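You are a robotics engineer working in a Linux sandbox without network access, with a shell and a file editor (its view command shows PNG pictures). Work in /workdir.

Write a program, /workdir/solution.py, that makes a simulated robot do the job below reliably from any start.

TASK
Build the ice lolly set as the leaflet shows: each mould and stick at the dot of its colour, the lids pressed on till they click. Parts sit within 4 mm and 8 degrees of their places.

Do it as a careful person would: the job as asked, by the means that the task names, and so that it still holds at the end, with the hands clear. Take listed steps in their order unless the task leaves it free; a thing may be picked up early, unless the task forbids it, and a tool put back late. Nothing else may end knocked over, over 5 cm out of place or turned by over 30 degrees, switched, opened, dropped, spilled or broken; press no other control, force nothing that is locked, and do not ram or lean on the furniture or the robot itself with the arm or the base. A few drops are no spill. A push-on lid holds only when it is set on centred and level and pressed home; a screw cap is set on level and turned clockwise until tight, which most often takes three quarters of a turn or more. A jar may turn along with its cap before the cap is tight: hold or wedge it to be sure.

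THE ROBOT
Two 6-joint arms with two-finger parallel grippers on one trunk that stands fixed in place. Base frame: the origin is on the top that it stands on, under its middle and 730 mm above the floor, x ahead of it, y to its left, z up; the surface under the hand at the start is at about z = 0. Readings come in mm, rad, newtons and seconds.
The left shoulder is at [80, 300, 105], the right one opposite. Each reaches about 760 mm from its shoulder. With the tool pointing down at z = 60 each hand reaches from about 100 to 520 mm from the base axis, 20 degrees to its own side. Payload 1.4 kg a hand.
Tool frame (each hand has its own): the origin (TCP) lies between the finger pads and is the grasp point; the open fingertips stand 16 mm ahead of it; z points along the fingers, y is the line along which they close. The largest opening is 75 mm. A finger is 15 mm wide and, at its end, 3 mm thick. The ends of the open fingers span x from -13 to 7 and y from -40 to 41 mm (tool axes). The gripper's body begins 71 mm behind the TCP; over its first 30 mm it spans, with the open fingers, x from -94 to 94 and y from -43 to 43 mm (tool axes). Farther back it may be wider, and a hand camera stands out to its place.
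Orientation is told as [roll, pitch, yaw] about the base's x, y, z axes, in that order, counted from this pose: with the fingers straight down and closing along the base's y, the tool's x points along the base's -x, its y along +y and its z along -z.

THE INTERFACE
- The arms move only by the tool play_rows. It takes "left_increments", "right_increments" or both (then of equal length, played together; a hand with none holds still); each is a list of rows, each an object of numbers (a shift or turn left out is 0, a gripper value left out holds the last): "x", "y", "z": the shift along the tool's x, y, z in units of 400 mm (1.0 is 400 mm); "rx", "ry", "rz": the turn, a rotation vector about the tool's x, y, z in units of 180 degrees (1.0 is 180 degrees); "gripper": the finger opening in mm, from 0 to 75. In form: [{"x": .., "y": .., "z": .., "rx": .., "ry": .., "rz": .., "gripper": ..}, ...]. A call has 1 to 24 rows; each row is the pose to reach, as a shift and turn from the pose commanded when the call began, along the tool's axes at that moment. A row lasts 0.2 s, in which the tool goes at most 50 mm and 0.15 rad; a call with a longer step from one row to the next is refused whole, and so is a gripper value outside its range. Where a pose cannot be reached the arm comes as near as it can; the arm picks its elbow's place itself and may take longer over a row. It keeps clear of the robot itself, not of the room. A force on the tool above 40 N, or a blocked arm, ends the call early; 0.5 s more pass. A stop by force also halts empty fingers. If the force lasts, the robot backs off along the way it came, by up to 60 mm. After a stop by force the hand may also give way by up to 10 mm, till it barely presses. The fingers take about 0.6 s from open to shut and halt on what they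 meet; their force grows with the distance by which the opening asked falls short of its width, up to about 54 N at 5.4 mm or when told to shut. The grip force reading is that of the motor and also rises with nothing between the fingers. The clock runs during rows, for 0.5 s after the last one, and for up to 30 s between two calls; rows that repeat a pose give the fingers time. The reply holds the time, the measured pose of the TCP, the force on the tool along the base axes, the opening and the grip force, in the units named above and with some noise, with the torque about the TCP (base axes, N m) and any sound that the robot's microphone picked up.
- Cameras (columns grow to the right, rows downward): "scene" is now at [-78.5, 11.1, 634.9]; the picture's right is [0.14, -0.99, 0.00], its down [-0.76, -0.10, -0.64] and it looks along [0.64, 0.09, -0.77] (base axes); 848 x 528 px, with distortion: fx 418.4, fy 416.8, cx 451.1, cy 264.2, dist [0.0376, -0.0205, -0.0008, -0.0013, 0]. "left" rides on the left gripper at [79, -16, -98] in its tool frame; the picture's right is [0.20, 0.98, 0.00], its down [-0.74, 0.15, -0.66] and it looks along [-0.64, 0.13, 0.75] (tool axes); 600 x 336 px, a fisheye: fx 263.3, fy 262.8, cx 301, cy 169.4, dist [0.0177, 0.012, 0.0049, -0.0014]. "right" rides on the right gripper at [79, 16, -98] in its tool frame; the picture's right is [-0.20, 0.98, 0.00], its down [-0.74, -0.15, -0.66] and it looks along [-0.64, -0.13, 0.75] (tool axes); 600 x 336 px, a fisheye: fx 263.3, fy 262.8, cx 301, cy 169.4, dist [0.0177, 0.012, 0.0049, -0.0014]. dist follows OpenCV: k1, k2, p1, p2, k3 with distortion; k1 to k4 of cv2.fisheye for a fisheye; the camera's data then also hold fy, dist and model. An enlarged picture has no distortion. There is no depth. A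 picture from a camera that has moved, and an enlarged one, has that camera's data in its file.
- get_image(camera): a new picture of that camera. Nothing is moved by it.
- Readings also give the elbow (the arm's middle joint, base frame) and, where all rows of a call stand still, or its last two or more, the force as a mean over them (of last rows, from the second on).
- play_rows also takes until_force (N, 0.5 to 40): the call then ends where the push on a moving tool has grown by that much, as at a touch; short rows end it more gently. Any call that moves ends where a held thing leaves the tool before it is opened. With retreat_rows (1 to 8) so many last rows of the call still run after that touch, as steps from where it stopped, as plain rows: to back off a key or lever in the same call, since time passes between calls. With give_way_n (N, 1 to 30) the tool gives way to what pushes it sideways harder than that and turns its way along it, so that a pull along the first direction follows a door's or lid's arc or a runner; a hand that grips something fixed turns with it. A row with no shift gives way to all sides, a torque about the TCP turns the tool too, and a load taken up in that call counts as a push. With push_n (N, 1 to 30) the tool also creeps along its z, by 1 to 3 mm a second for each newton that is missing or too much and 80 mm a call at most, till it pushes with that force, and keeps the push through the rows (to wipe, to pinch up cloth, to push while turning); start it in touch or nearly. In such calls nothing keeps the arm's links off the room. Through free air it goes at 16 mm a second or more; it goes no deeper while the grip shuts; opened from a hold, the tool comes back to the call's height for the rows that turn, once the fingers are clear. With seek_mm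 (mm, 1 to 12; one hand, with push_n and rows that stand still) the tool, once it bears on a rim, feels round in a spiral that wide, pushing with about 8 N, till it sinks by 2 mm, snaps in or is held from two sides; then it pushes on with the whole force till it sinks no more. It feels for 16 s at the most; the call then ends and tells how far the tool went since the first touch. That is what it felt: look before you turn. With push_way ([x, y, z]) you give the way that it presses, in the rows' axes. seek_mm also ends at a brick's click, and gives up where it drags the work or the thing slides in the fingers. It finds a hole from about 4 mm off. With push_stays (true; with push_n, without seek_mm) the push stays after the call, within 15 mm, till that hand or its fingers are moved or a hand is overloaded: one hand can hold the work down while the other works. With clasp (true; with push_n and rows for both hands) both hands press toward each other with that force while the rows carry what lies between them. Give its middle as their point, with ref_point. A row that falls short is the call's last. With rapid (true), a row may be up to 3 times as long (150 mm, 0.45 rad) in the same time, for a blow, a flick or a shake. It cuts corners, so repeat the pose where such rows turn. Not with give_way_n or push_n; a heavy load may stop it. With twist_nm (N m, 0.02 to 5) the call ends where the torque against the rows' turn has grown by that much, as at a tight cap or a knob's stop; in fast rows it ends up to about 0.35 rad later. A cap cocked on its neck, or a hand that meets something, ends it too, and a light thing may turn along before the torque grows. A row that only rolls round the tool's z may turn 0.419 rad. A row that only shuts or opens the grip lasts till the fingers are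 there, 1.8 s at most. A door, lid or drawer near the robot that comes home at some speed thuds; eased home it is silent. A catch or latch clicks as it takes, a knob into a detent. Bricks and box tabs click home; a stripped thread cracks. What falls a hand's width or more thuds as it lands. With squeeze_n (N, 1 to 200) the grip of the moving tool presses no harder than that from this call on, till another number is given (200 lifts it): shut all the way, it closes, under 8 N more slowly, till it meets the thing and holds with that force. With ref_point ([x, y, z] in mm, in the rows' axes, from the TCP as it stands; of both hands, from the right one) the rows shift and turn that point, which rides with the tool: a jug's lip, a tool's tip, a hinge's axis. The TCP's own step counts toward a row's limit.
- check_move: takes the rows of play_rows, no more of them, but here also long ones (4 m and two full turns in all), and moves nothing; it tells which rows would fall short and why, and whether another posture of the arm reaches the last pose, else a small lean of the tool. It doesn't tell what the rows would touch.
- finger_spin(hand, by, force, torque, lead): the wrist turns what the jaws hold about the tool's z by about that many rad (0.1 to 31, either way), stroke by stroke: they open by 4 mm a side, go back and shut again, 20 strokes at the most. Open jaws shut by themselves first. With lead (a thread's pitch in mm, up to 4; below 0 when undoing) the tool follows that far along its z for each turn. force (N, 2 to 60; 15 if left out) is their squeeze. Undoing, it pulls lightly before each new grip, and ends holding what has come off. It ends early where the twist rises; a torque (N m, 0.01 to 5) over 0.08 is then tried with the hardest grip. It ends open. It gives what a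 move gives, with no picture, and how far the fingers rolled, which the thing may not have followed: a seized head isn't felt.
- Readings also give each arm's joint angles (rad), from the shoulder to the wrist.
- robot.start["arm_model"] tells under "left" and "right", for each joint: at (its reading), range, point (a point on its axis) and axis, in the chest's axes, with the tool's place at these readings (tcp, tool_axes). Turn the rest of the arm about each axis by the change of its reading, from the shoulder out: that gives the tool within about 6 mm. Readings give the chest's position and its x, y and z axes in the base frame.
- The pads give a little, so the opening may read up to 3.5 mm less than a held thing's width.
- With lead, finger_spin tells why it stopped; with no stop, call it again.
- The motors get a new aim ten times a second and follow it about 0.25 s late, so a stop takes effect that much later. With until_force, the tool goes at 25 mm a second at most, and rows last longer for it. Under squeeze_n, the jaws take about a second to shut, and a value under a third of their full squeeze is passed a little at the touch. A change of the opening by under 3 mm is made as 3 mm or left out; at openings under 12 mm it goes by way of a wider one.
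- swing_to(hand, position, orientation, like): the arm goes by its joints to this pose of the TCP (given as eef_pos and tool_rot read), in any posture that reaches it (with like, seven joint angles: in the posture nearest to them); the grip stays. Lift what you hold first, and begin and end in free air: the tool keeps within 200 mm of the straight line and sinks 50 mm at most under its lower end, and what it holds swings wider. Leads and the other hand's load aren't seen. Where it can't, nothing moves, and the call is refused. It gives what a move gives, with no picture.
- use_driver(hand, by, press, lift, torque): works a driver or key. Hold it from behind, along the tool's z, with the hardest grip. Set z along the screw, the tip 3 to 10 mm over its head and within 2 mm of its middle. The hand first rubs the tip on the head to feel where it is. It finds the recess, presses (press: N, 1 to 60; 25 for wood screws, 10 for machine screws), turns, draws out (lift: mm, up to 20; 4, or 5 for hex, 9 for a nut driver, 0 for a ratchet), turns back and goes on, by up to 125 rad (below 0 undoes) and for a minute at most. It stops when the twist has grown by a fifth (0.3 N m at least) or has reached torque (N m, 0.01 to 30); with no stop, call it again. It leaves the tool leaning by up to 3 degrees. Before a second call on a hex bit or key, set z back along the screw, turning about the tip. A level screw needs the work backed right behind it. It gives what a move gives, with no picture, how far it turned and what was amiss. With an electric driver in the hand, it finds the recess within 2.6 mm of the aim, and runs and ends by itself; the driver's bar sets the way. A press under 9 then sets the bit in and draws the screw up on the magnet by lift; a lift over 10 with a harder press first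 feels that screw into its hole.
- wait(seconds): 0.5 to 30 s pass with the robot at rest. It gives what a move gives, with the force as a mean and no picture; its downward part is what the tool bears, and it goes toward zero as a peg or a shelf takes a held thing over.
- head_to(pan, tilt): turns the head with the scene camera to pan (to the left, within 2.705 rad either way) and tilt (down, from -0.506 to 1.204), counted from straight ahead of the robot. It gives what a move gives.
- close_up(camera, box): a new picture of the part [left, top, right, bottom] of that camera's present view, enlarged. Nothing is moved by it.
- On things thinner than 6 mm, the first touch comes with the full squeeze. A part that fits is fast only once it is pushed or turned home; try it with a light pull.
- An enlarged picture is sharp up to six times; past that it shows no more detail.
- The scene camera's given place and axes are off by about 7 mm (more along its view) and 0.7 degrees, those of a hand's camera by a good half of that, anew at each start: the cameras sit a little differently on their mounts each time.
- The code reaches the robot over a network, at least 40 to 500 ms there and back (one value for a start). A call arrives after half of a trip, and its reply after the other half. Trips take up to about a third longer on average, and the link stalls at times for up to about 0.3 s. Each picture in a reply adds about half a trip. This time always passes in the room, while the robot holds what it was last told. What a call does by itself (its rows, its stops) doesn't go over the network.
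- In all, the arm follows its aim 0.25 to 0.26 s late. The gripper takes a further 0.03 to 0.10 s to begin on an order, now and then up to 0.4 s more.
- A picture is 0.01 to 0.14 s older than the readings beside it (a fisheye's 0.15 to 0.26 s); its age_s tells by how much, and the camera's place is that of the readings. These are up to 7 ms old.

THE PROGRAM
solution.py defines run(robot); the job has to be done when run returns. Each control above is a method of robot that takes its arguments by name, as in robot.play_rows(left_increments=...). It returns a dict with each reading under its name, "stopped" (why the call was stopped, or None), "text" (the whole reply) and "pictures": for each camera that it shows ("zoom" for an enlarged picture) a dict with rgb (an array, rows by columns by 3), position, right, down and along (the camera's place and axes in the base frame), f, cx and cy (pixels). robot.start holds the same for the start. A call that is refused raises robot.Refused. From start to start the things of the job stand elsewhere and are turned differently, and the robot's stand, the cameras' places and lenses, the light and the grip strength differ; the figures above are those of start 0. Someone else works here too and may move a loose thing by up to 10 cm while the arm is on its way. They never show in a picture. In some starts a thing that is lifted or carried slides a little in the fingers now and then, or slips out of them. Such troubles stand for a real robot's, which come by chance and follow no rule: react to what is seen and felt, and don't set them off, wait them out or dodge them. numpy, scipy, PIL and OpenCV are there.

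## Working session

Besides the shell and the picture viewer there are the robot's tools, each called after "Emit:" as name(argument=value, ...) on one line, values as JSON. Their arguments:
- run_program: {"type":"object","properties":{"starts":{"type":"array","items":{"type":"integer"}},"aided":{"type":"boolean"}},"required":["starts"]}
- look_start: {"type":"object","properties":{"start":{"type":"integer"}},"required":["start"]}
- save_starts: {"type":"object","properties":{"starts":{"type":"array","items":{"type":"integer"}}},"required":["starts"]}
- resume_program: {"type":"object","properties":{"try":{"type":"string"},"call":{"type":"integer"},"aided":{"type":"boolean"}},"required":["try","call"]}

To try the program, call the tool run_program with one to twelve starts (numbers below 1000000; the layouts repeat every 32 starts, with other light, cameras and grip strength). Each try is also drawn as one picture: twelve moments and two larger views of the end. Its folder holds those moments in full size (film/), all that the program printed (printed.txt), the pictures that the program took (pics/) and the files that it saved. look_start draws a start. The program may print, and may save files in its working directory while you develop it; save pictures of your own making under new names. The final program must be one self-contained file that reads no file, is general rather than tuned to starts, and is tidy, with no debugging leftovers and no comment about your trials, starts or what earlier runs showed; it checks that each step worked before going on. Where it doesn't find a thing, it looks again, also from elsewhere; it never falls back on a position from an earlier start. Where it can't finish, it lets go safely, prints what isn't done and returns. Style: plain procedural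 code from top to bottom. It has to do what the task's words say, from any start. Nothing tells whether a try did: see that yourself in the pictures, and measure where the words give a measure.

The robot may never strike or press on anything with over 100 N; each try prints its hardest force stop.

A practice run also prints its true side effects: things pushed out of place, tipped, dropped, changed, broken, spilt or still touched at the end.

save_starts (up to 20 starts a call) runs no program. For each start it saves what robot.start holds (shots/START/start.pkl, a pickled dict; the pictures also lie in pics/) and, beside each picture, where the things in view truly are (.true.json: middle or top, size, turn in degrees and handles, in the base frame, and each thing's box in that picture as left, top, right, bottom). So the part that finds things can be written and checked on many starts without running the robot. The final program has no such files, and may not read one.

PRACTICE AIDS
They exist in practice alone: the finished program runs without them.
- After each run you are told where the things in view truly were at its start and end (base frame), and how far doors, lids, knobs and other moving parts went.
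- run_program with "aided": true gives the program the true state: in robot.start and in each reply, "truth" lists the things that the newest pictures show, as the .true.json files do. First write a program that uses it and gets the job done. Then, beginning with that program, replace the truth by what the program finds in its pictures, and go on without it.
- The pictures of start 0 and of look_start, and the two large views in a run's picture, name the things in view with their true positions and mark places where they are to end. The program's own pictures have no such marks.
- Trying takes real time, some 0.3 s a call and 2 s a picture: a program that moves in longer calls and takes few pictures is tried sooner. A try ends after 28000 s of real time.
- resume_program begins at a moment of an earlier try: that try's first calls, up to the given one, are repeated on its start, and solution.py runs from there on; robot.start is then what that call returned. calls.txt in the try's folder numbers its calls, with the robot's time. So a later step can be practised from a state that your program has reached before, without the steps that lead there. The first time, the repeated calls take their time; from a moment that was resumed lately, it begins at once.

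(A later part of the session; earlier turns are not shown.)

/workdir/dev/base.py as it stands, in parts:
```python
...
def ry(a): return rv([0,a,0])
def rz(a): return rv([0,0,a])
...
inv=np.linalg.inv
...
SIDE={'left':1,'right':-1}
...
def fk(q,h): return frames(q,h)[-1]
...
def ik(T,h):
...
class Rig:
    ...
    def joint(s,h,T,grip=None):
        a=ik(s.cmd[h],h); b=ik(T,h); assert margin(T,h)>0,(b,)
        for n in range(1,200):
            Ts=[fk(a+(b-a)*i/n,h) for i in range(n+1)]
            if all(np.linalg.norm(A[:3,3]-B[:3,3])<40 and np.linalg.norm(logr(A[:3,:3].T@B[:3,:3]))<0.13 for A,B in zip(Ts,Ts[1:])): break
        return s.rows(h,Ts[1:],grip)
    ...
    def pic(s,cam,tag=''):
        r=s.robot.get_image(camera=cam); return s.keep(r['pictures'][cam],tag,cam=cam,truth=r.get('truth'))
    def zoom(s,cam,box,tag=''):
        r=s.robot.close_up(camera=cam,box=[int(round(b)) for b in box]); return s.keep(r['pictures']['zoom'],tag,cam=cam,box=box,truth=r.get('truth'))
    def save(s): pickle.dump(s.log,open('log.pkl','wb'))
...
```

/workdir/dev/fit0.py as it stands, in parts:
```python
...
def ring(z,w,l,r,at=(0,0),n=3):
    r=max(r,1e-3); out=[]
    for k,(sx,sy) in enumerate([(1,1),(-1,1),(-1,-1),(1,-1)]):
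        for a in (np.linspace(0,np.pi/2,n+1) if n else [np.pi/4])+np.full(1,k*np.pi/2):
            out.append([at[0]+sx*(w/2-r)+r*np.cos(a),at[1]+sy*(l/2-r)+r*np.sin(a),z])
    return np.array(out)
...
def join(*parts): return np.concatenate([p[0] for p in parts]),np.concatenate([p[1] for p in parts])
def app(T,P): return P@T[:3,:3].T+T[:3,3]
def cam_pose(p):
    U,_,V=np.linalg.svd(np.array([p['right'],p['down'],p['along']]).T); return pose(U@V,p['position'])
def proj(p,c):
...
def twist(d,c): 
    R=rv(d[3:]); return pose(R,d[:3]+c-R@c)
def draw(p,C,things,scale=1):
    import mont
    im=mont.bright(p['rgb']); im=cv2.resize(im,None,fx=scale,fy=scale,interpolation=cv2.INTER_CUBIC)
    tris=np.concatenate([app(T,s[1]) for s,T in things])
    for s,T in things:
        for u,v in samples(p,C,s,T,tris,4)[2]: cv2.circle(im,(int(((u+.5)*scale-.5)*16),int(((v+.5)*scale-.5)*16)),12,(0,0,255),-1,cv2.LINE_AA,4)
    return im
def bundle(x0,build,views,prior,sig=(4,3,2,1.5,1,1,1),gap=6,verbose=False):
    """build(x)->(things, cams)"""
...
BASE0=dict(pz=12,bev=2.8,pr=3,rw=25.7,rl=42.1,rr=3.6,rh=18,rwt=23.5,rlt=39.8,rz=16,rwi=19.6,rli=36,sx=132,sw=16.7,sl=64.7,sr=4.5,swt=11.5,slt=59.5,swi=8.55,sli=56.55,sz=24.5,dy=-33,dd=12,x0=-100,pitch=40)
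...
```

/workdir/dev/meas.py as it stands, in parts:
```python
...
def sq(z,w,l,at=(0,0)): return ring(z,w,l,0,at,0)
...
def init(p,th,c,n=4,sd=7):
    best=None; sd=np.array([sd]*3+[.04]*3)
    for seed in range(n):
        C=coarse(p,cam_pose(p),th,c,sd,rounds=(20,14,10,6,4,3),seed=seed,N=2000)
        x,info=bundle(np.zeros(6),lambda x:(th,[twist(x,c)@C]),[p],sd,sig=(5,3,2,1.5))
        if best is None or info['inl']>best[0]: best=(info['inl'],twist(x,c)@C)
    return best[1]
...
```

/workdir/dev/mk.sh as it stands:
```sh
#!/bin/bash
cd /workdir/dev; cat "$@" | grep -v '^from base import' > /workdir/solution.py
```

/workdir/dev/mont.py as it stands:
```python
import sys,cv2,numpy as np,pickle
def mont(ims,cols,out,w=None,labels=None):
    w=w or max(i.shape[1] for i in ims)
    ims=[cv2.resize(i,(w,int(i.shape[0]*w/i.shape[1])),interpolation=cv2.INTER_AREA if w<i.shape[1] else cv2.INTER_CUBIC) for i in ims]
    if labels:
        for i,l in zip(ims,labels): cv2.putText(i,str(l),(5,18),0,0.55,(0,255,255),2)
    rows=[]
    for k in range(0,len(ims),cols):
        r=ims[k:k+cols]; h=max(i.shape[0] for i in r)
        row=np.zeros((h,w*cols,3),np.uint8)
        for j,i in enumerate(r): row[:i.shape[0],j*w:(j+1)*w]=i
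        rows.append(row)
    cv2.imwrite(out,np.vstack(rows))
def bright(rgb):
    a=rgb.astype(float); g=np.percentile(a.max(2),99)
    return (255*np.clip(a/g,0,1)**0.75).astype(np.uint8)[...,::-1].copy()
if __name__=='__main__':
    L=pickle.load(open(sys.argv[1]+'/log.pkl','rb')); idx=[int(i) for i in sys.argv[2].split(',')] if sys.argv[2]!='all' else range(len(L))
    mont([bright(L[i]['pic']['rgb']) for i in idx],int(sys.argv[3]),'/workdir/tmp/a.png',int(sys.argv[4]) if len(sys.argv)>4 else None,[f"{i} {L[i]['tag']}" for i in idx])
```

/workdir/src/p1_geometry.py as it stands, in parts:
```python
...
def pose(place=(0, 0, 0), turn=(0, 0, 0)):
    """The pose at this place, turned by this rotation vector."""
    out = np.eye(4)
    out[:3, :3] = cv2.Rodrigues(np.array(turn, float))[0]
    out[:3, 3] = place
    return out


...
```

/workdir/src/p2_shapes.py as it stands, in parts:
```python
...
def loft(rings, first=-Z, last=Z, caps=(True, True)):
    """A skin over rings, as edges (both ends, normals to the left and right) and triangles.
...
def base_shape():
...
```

View /workdir/tmp/a.png

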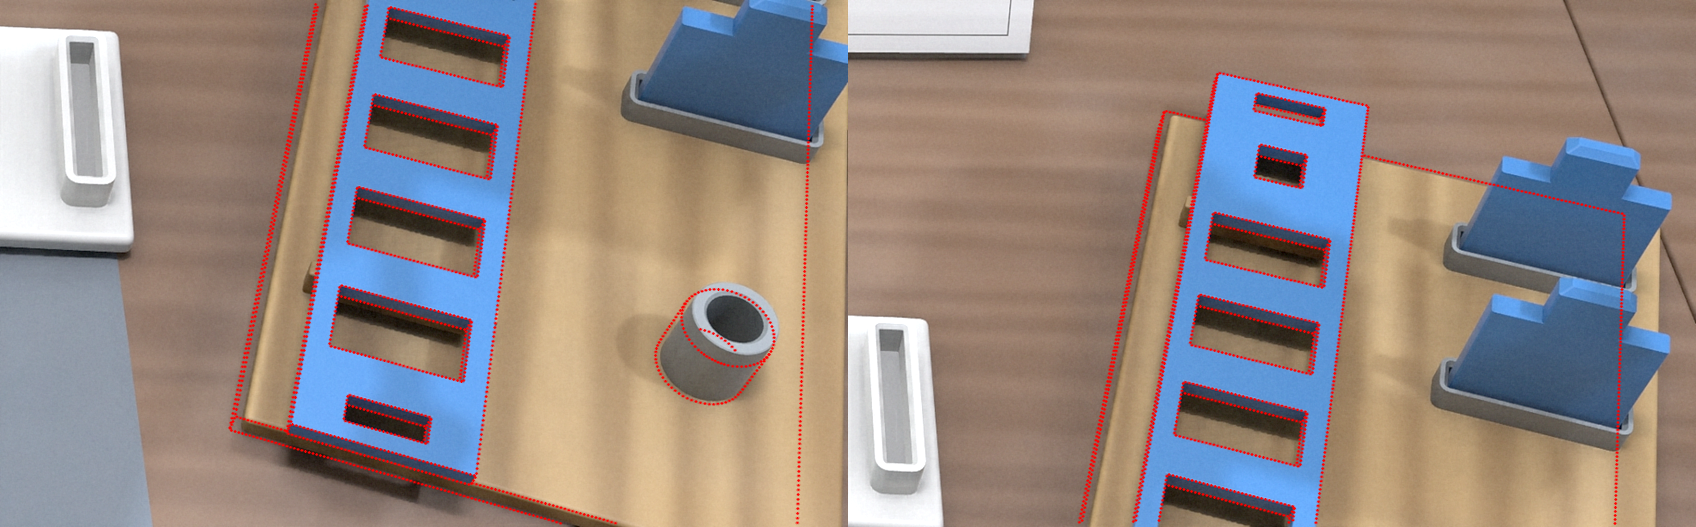

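View /workdir/tmp/b.png

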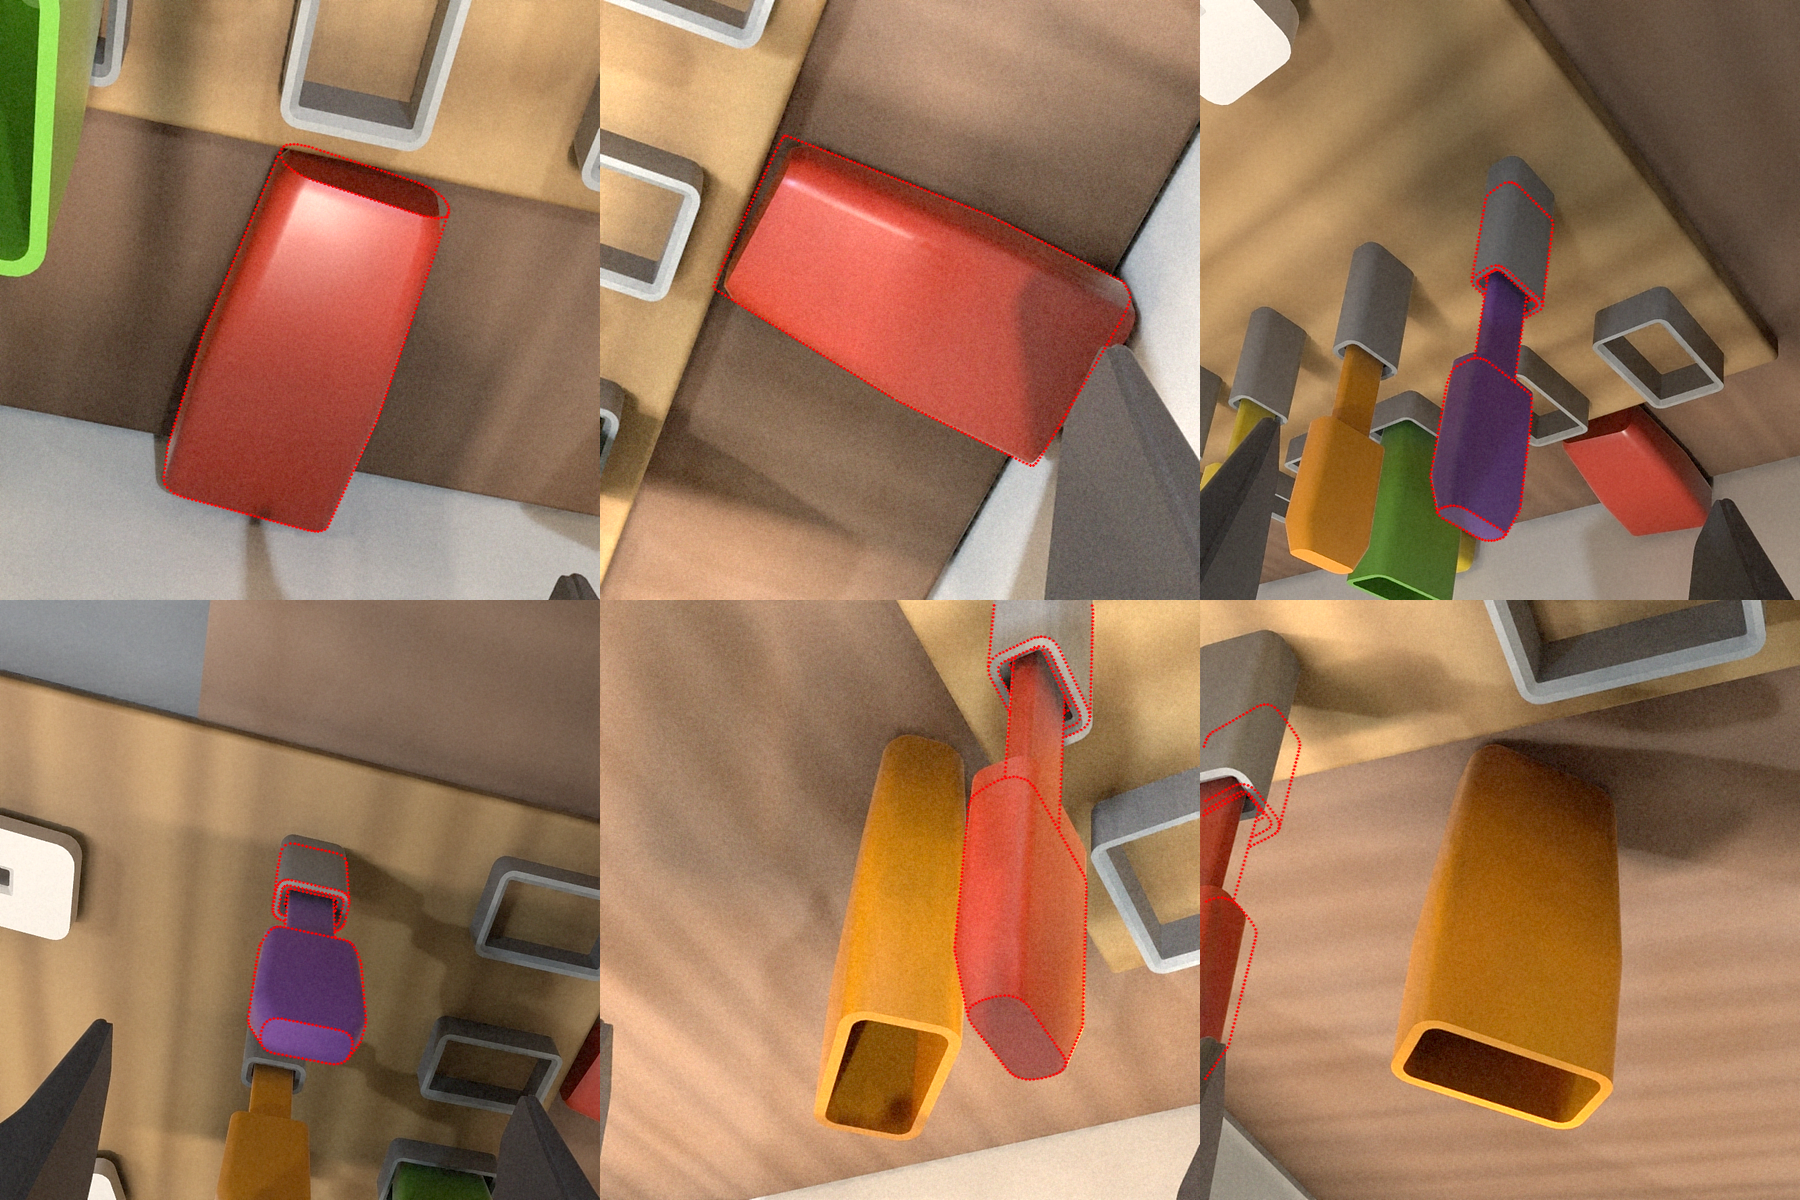

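```bash
cd /workdir; cat > dev/e7.py <<'E'
def run(robot):
    g=Rig(robot)
    g.log.append(dict(tag='start',start=robot.start))
    g.r=robot.head_to(pan=0,tilt=0.9)
    for h in SIDE:
        q=ik(g.cmd[h],h); q[1]=-0.6; q[3]=1.45
        g.joint(h,fk(q,h))
    g.r=robot.wait(seconds=0.5)
    g.pic('scene'); g.pic('left'); g.pic('right')
    for y in (120,230):
        for x in (130,320,510):
            g.zoom('scene',[x,y,x+241,y+150])
    g.save()
E
bash dev/mk.sh base.py e7.py
```

```text
(no output)
```

Emit:
run_program(starts=[0])

```text
start 0: the program ran to its end; ended at 11 s after 13 calls; force stops 0; side effects: none; picture: runs/013_start0/film.png
truly, at the start (base frame, mm): lolly stand base middle [322.0, 51.0, 13.0], turned -81.0 degrees; end frame middle [370.0, -266.0, 43.0], turned 0.0 degrees; end frame middle [435.0, -266.0, 43.0], turned 0.0 degrees; mould deck middle [340.0, -170.0, 24.0], turned 0.0 degrees; lolly mould middle [379.0, 516.0, 38.0], turned 46.0 degrees; lolly stick middle [393.0, 344.0, 58.0], turned 0.0 degrees; lolly mould middle [540.0, 356.0, 11.0], turned 164.0 degrees; lolly stick middle [287.0, 344.0, 58.0], turned 0.0 degrees; lolly mould middle [295.0, 473.0, 38.0], turned -112.0 degrees; lolly stick middle [449.0, 344.0, 58.0], turned 0.0 degrees; lolly mould middle [394.0, 418.0, 47.0], turned 0.0 degrees; lolly stick middle [341.0, 344.0, 58.0], turned 0.0 degrees; lolly mould middle [208.0, 483.0, 38.0], turned -105.0 degrees; lolly stick middle [233.0, 344.0, 58.0], turned 0.0 degrees; lolly filler middle [392.0, -364.0, 32.0], turned -83.0 degrees; drip lid middle [286.0, 266.0, 17.0], turned 0.0 degrees
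truly, at the end (base frame, mm): lolly stand base middle [322.0, 51.0, 13.0], turned -81.0 degrees; end frame middle [370.0, -266.0, 43.0], turned 0.0 degrees; end frame middle [435.0, -266.0, 43.0], turned 0.0 degrees; mould deck middle [340.0, -170.0, 24.0], turned 0.0 degrees; lolly mould middle [379.0, 516.0, 38.0], turned 46.0 degrees; lolly stick middle [393.0, 344.0, 58.0], turned 0.0 degrees; lolly mould middle [540.0, 356.0, 11.0], turned 164.0 degrees; lolly stick middle [287.0, 344.0, 58.0], turned 0.0 degrees; lolly mould middle [295.0, 473.0, 38.0], turned -112.0 degrees; lolly stick middle [449.0, 344.0, 58.0], turned 0.0 degrees; lolly mould middle [394.0, 418.0, 47.0], turned 0.0 degrees; lolly stick middle [341.0, 344.0, 58.0], turned 0.0 degrees; lolly mould middle [208.0, 483.0, 38.0], turned -105.0 degrees; lolly stick middle [233.0, 344.0, 58.0], turned 0.0 degrees; lolly filler middle [392.0, -364.0, 32.0], turned -83.0 degrees; drip lid middle [286.0, 266.0, 17.0], turned 0.0 degrees
```

```bash
cd /workdir; python3 dev/mont.py runs/013_start0 1,2,4,7 2 848
```

```text
(no output)
```

View /workdir/tmp/a.png

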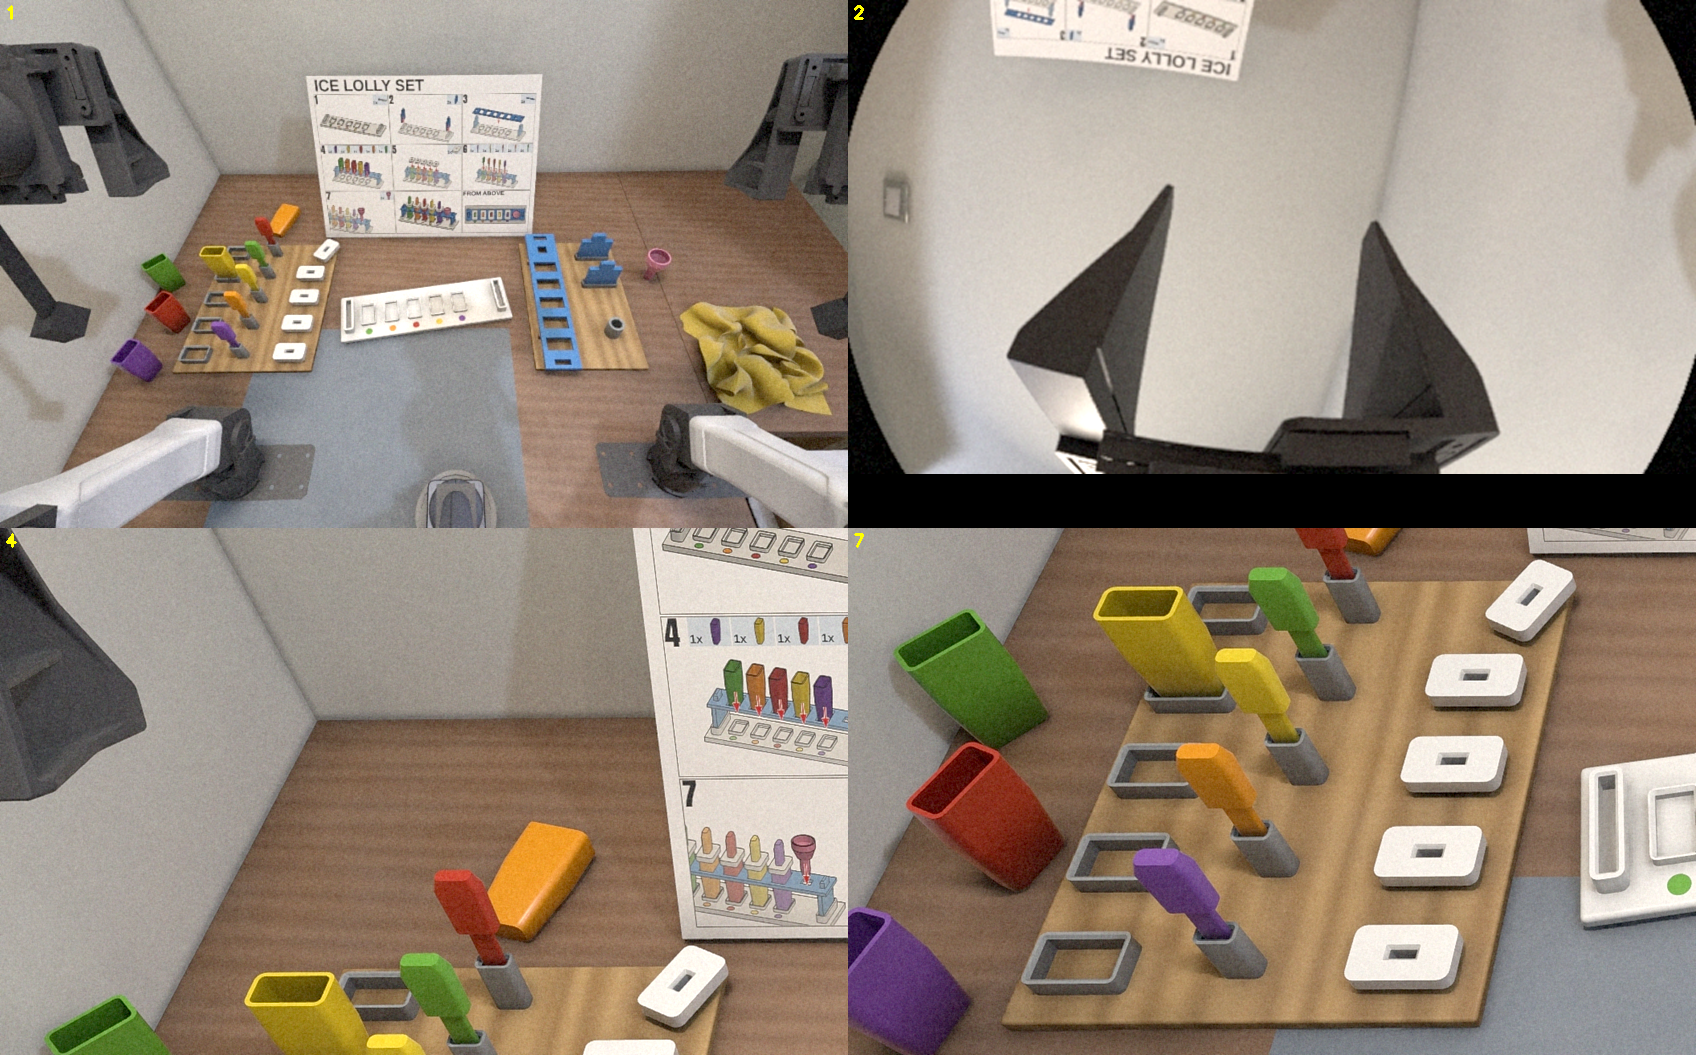

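```bash
cd /workdir/dev; export OMP_NUM_THREADS=1 OPENBLAS_NUM_THREADS=1
cat > m5.py <<'E'
from meas import *
from scipy.optimize import least_squares,fsolve
L=pickle.load(open('/workdir/runs/013_start0/log.pkl','rb'))
W=L[1]['pic']; B=pose(rz(np.radians(-81)),(322,51,0)); sh=base_shape(BASE0)
z=L[8]['pic']; C=init(z,[(sh,B)],B[:3,3],sd=4); C0=cam_pose(z)
T=pose(p=(341,344,9))
def kit(d):
    def holder(w,l,h,x,y,r=3): return loft([ring(0,w,l,r,(x,y)),ring(h,w,l,r,(x,y)),ring(h,w-3,l-3,1.5,(x,y))],first=(0,0,1),caps=(0,0))
    st=loft([ring(0,4,12,1),ring(d['z1'],4,12,1),ring(d['z1'],d['w1'],d['l1'],3),ring(d['z2'],10,24,3),ring(90,10,24,3),ring(98,8,18,3)])
    return [(join(loft([sq(-9,d['tl'],d['tw'],(d['tx'],d['ty'])),sq(0,d['tl'],d['tw'],(d['tx'],d['ty']))]),*[holder(11.4,19.3,d['hh'],54*i,0) for i in range(-2,3)],*[holder(d['mw'],d['ml'],d['mh'],54*i,d['my'],4) for i in range(-2,3)]),T)]+[(st,T@pose(p=(54*i,0,0))) for i in range(-2,3)]
def back(p,C,uv,zz): return fsolve(lambda xy:proj(p,app(inv(C),np.r_[xy,zz]))-uv,[300,0])
for uv in [(156,496),(631,493),(722,52),(345,57)]: print(back(L[7]['pic'],C,uv,9)-[341,344])
D=dict(z1=60,w1=9,l1=20,z2=66,tl=275,tw=225,tx=0,ty=-5,hh=32,mw=28,ml=46,mh=12,my=74)
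fr=list(D); V=[L[i]['pic'] for i in (7,8,4)]
def build(x):
    d=dict(zip(fr,x)); return kit(d)+[(sh,B)],[twist(x[-6:],B[:3,3])@C]*3
x,info=bundle(np.r_[list(D.values()),np.zeros(6)],build,V,np.r_[[4]*len(fr),3,3,3,.01,.01,.01],sig=(8,6,5,4,3,2,1.5,1,1),gap=4)
print({k:round(float(v),1) for k,v in zip(fr,x)},info['inl']); th,cs=build(x); C=cs[0]
cv2.imwrite('/workdir/tmp/a.png',draw(V[0],C,th,1.5))
px=np.array([(307,76),(542,74),(328,236),(531,236)],float)
def corners(x):
    M=pose(rz(x[2])@ry(x[3]),(x[0],x[1],0)); return app(M,np.array([[0,x[4]/2,x[5]],[0,-x[4]/2,x[5]],[0,x[4]/2,0],[0,-x[4]/2,0]]))
r=least_squares(lambda x:(proj(W,app(inv(C),corners(x)))-px).ravel(),[520,0,0,.2,330,290]); print('leaflet',r.x,np.degrees(r.x[2:4]),r.fun)
for uv in [(220,173),(100,395),(600,171),(790,171)]: print('wall',back(W,C,uv,0))
im=cv2.GaussianBlur(W['rgb'].astype(np.float32),(0,0),.8); dk=im.min(2); im/=im[dk>np.percentile(dk,97)].mean(0); hsv=cv2.cvtColor(im,cv2.COLOR_RGB2HSV)
for n,(u,v) in dict(mat=(400,380),matsh=(450,400),wall=(250,100),wall2=(100,250),wall3=(700,80),lid=(280,350),lidside=(290,359),base=(480,295),table=(420,255),tray=(265,340),cloth=(760,350),leaf=(480,85),arm=(100,470)).items(): print(n,hsv[v,u])
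E
python3 m5.py
```

```text
[-135.75  102.61]
[-135.9  -115.46]
[ 133.13 -112.68]
[131.66 103.13]
{'z1': 59.9, 'w1': 8.1, 'l1': 21.8, 'z2': 66.1, 'tl': 269.2, 'tw': 219.0, 'tx': -1.2, 'ty': -4.7, 'hh': 34.6, 'mw': 26.8, 'ml': 43.7, 'mh': 11.7, 'my': 74.4} 0.7014164305949009
leaflet [504.59  49.65  -0.     0.51 419.13 302.03] [-0.29 29.16] [ 0.1  -0.38  0.17  0.38 -0.11  0.45 -0.19 -0.45]
wall [711.73 548.5 ]
wall [172.95 549.68]
wall [ 708.64 -347.62]
wall [ 698.62 -782.83]
mat [213.32   0.14   0.65]
matsh [219.1    0.09   0.56]
wall [50.99  0.05  0.59]
wall2 [36.27  0.01  0.66]
wall3 [36.15  0.11  0.5 ]
lid [112.34   0.01   1.12]
lidside [37.32  0.04  0.66]
base [167.4    0.     1.13]
table [25.77  0.43  0.55]
tray [34.72  0.49  0.74]
cloth [48.15  0.68  0.68]
leaf [13.66  0.01  0.94]
arm [246.44   0.05   0.89]
```

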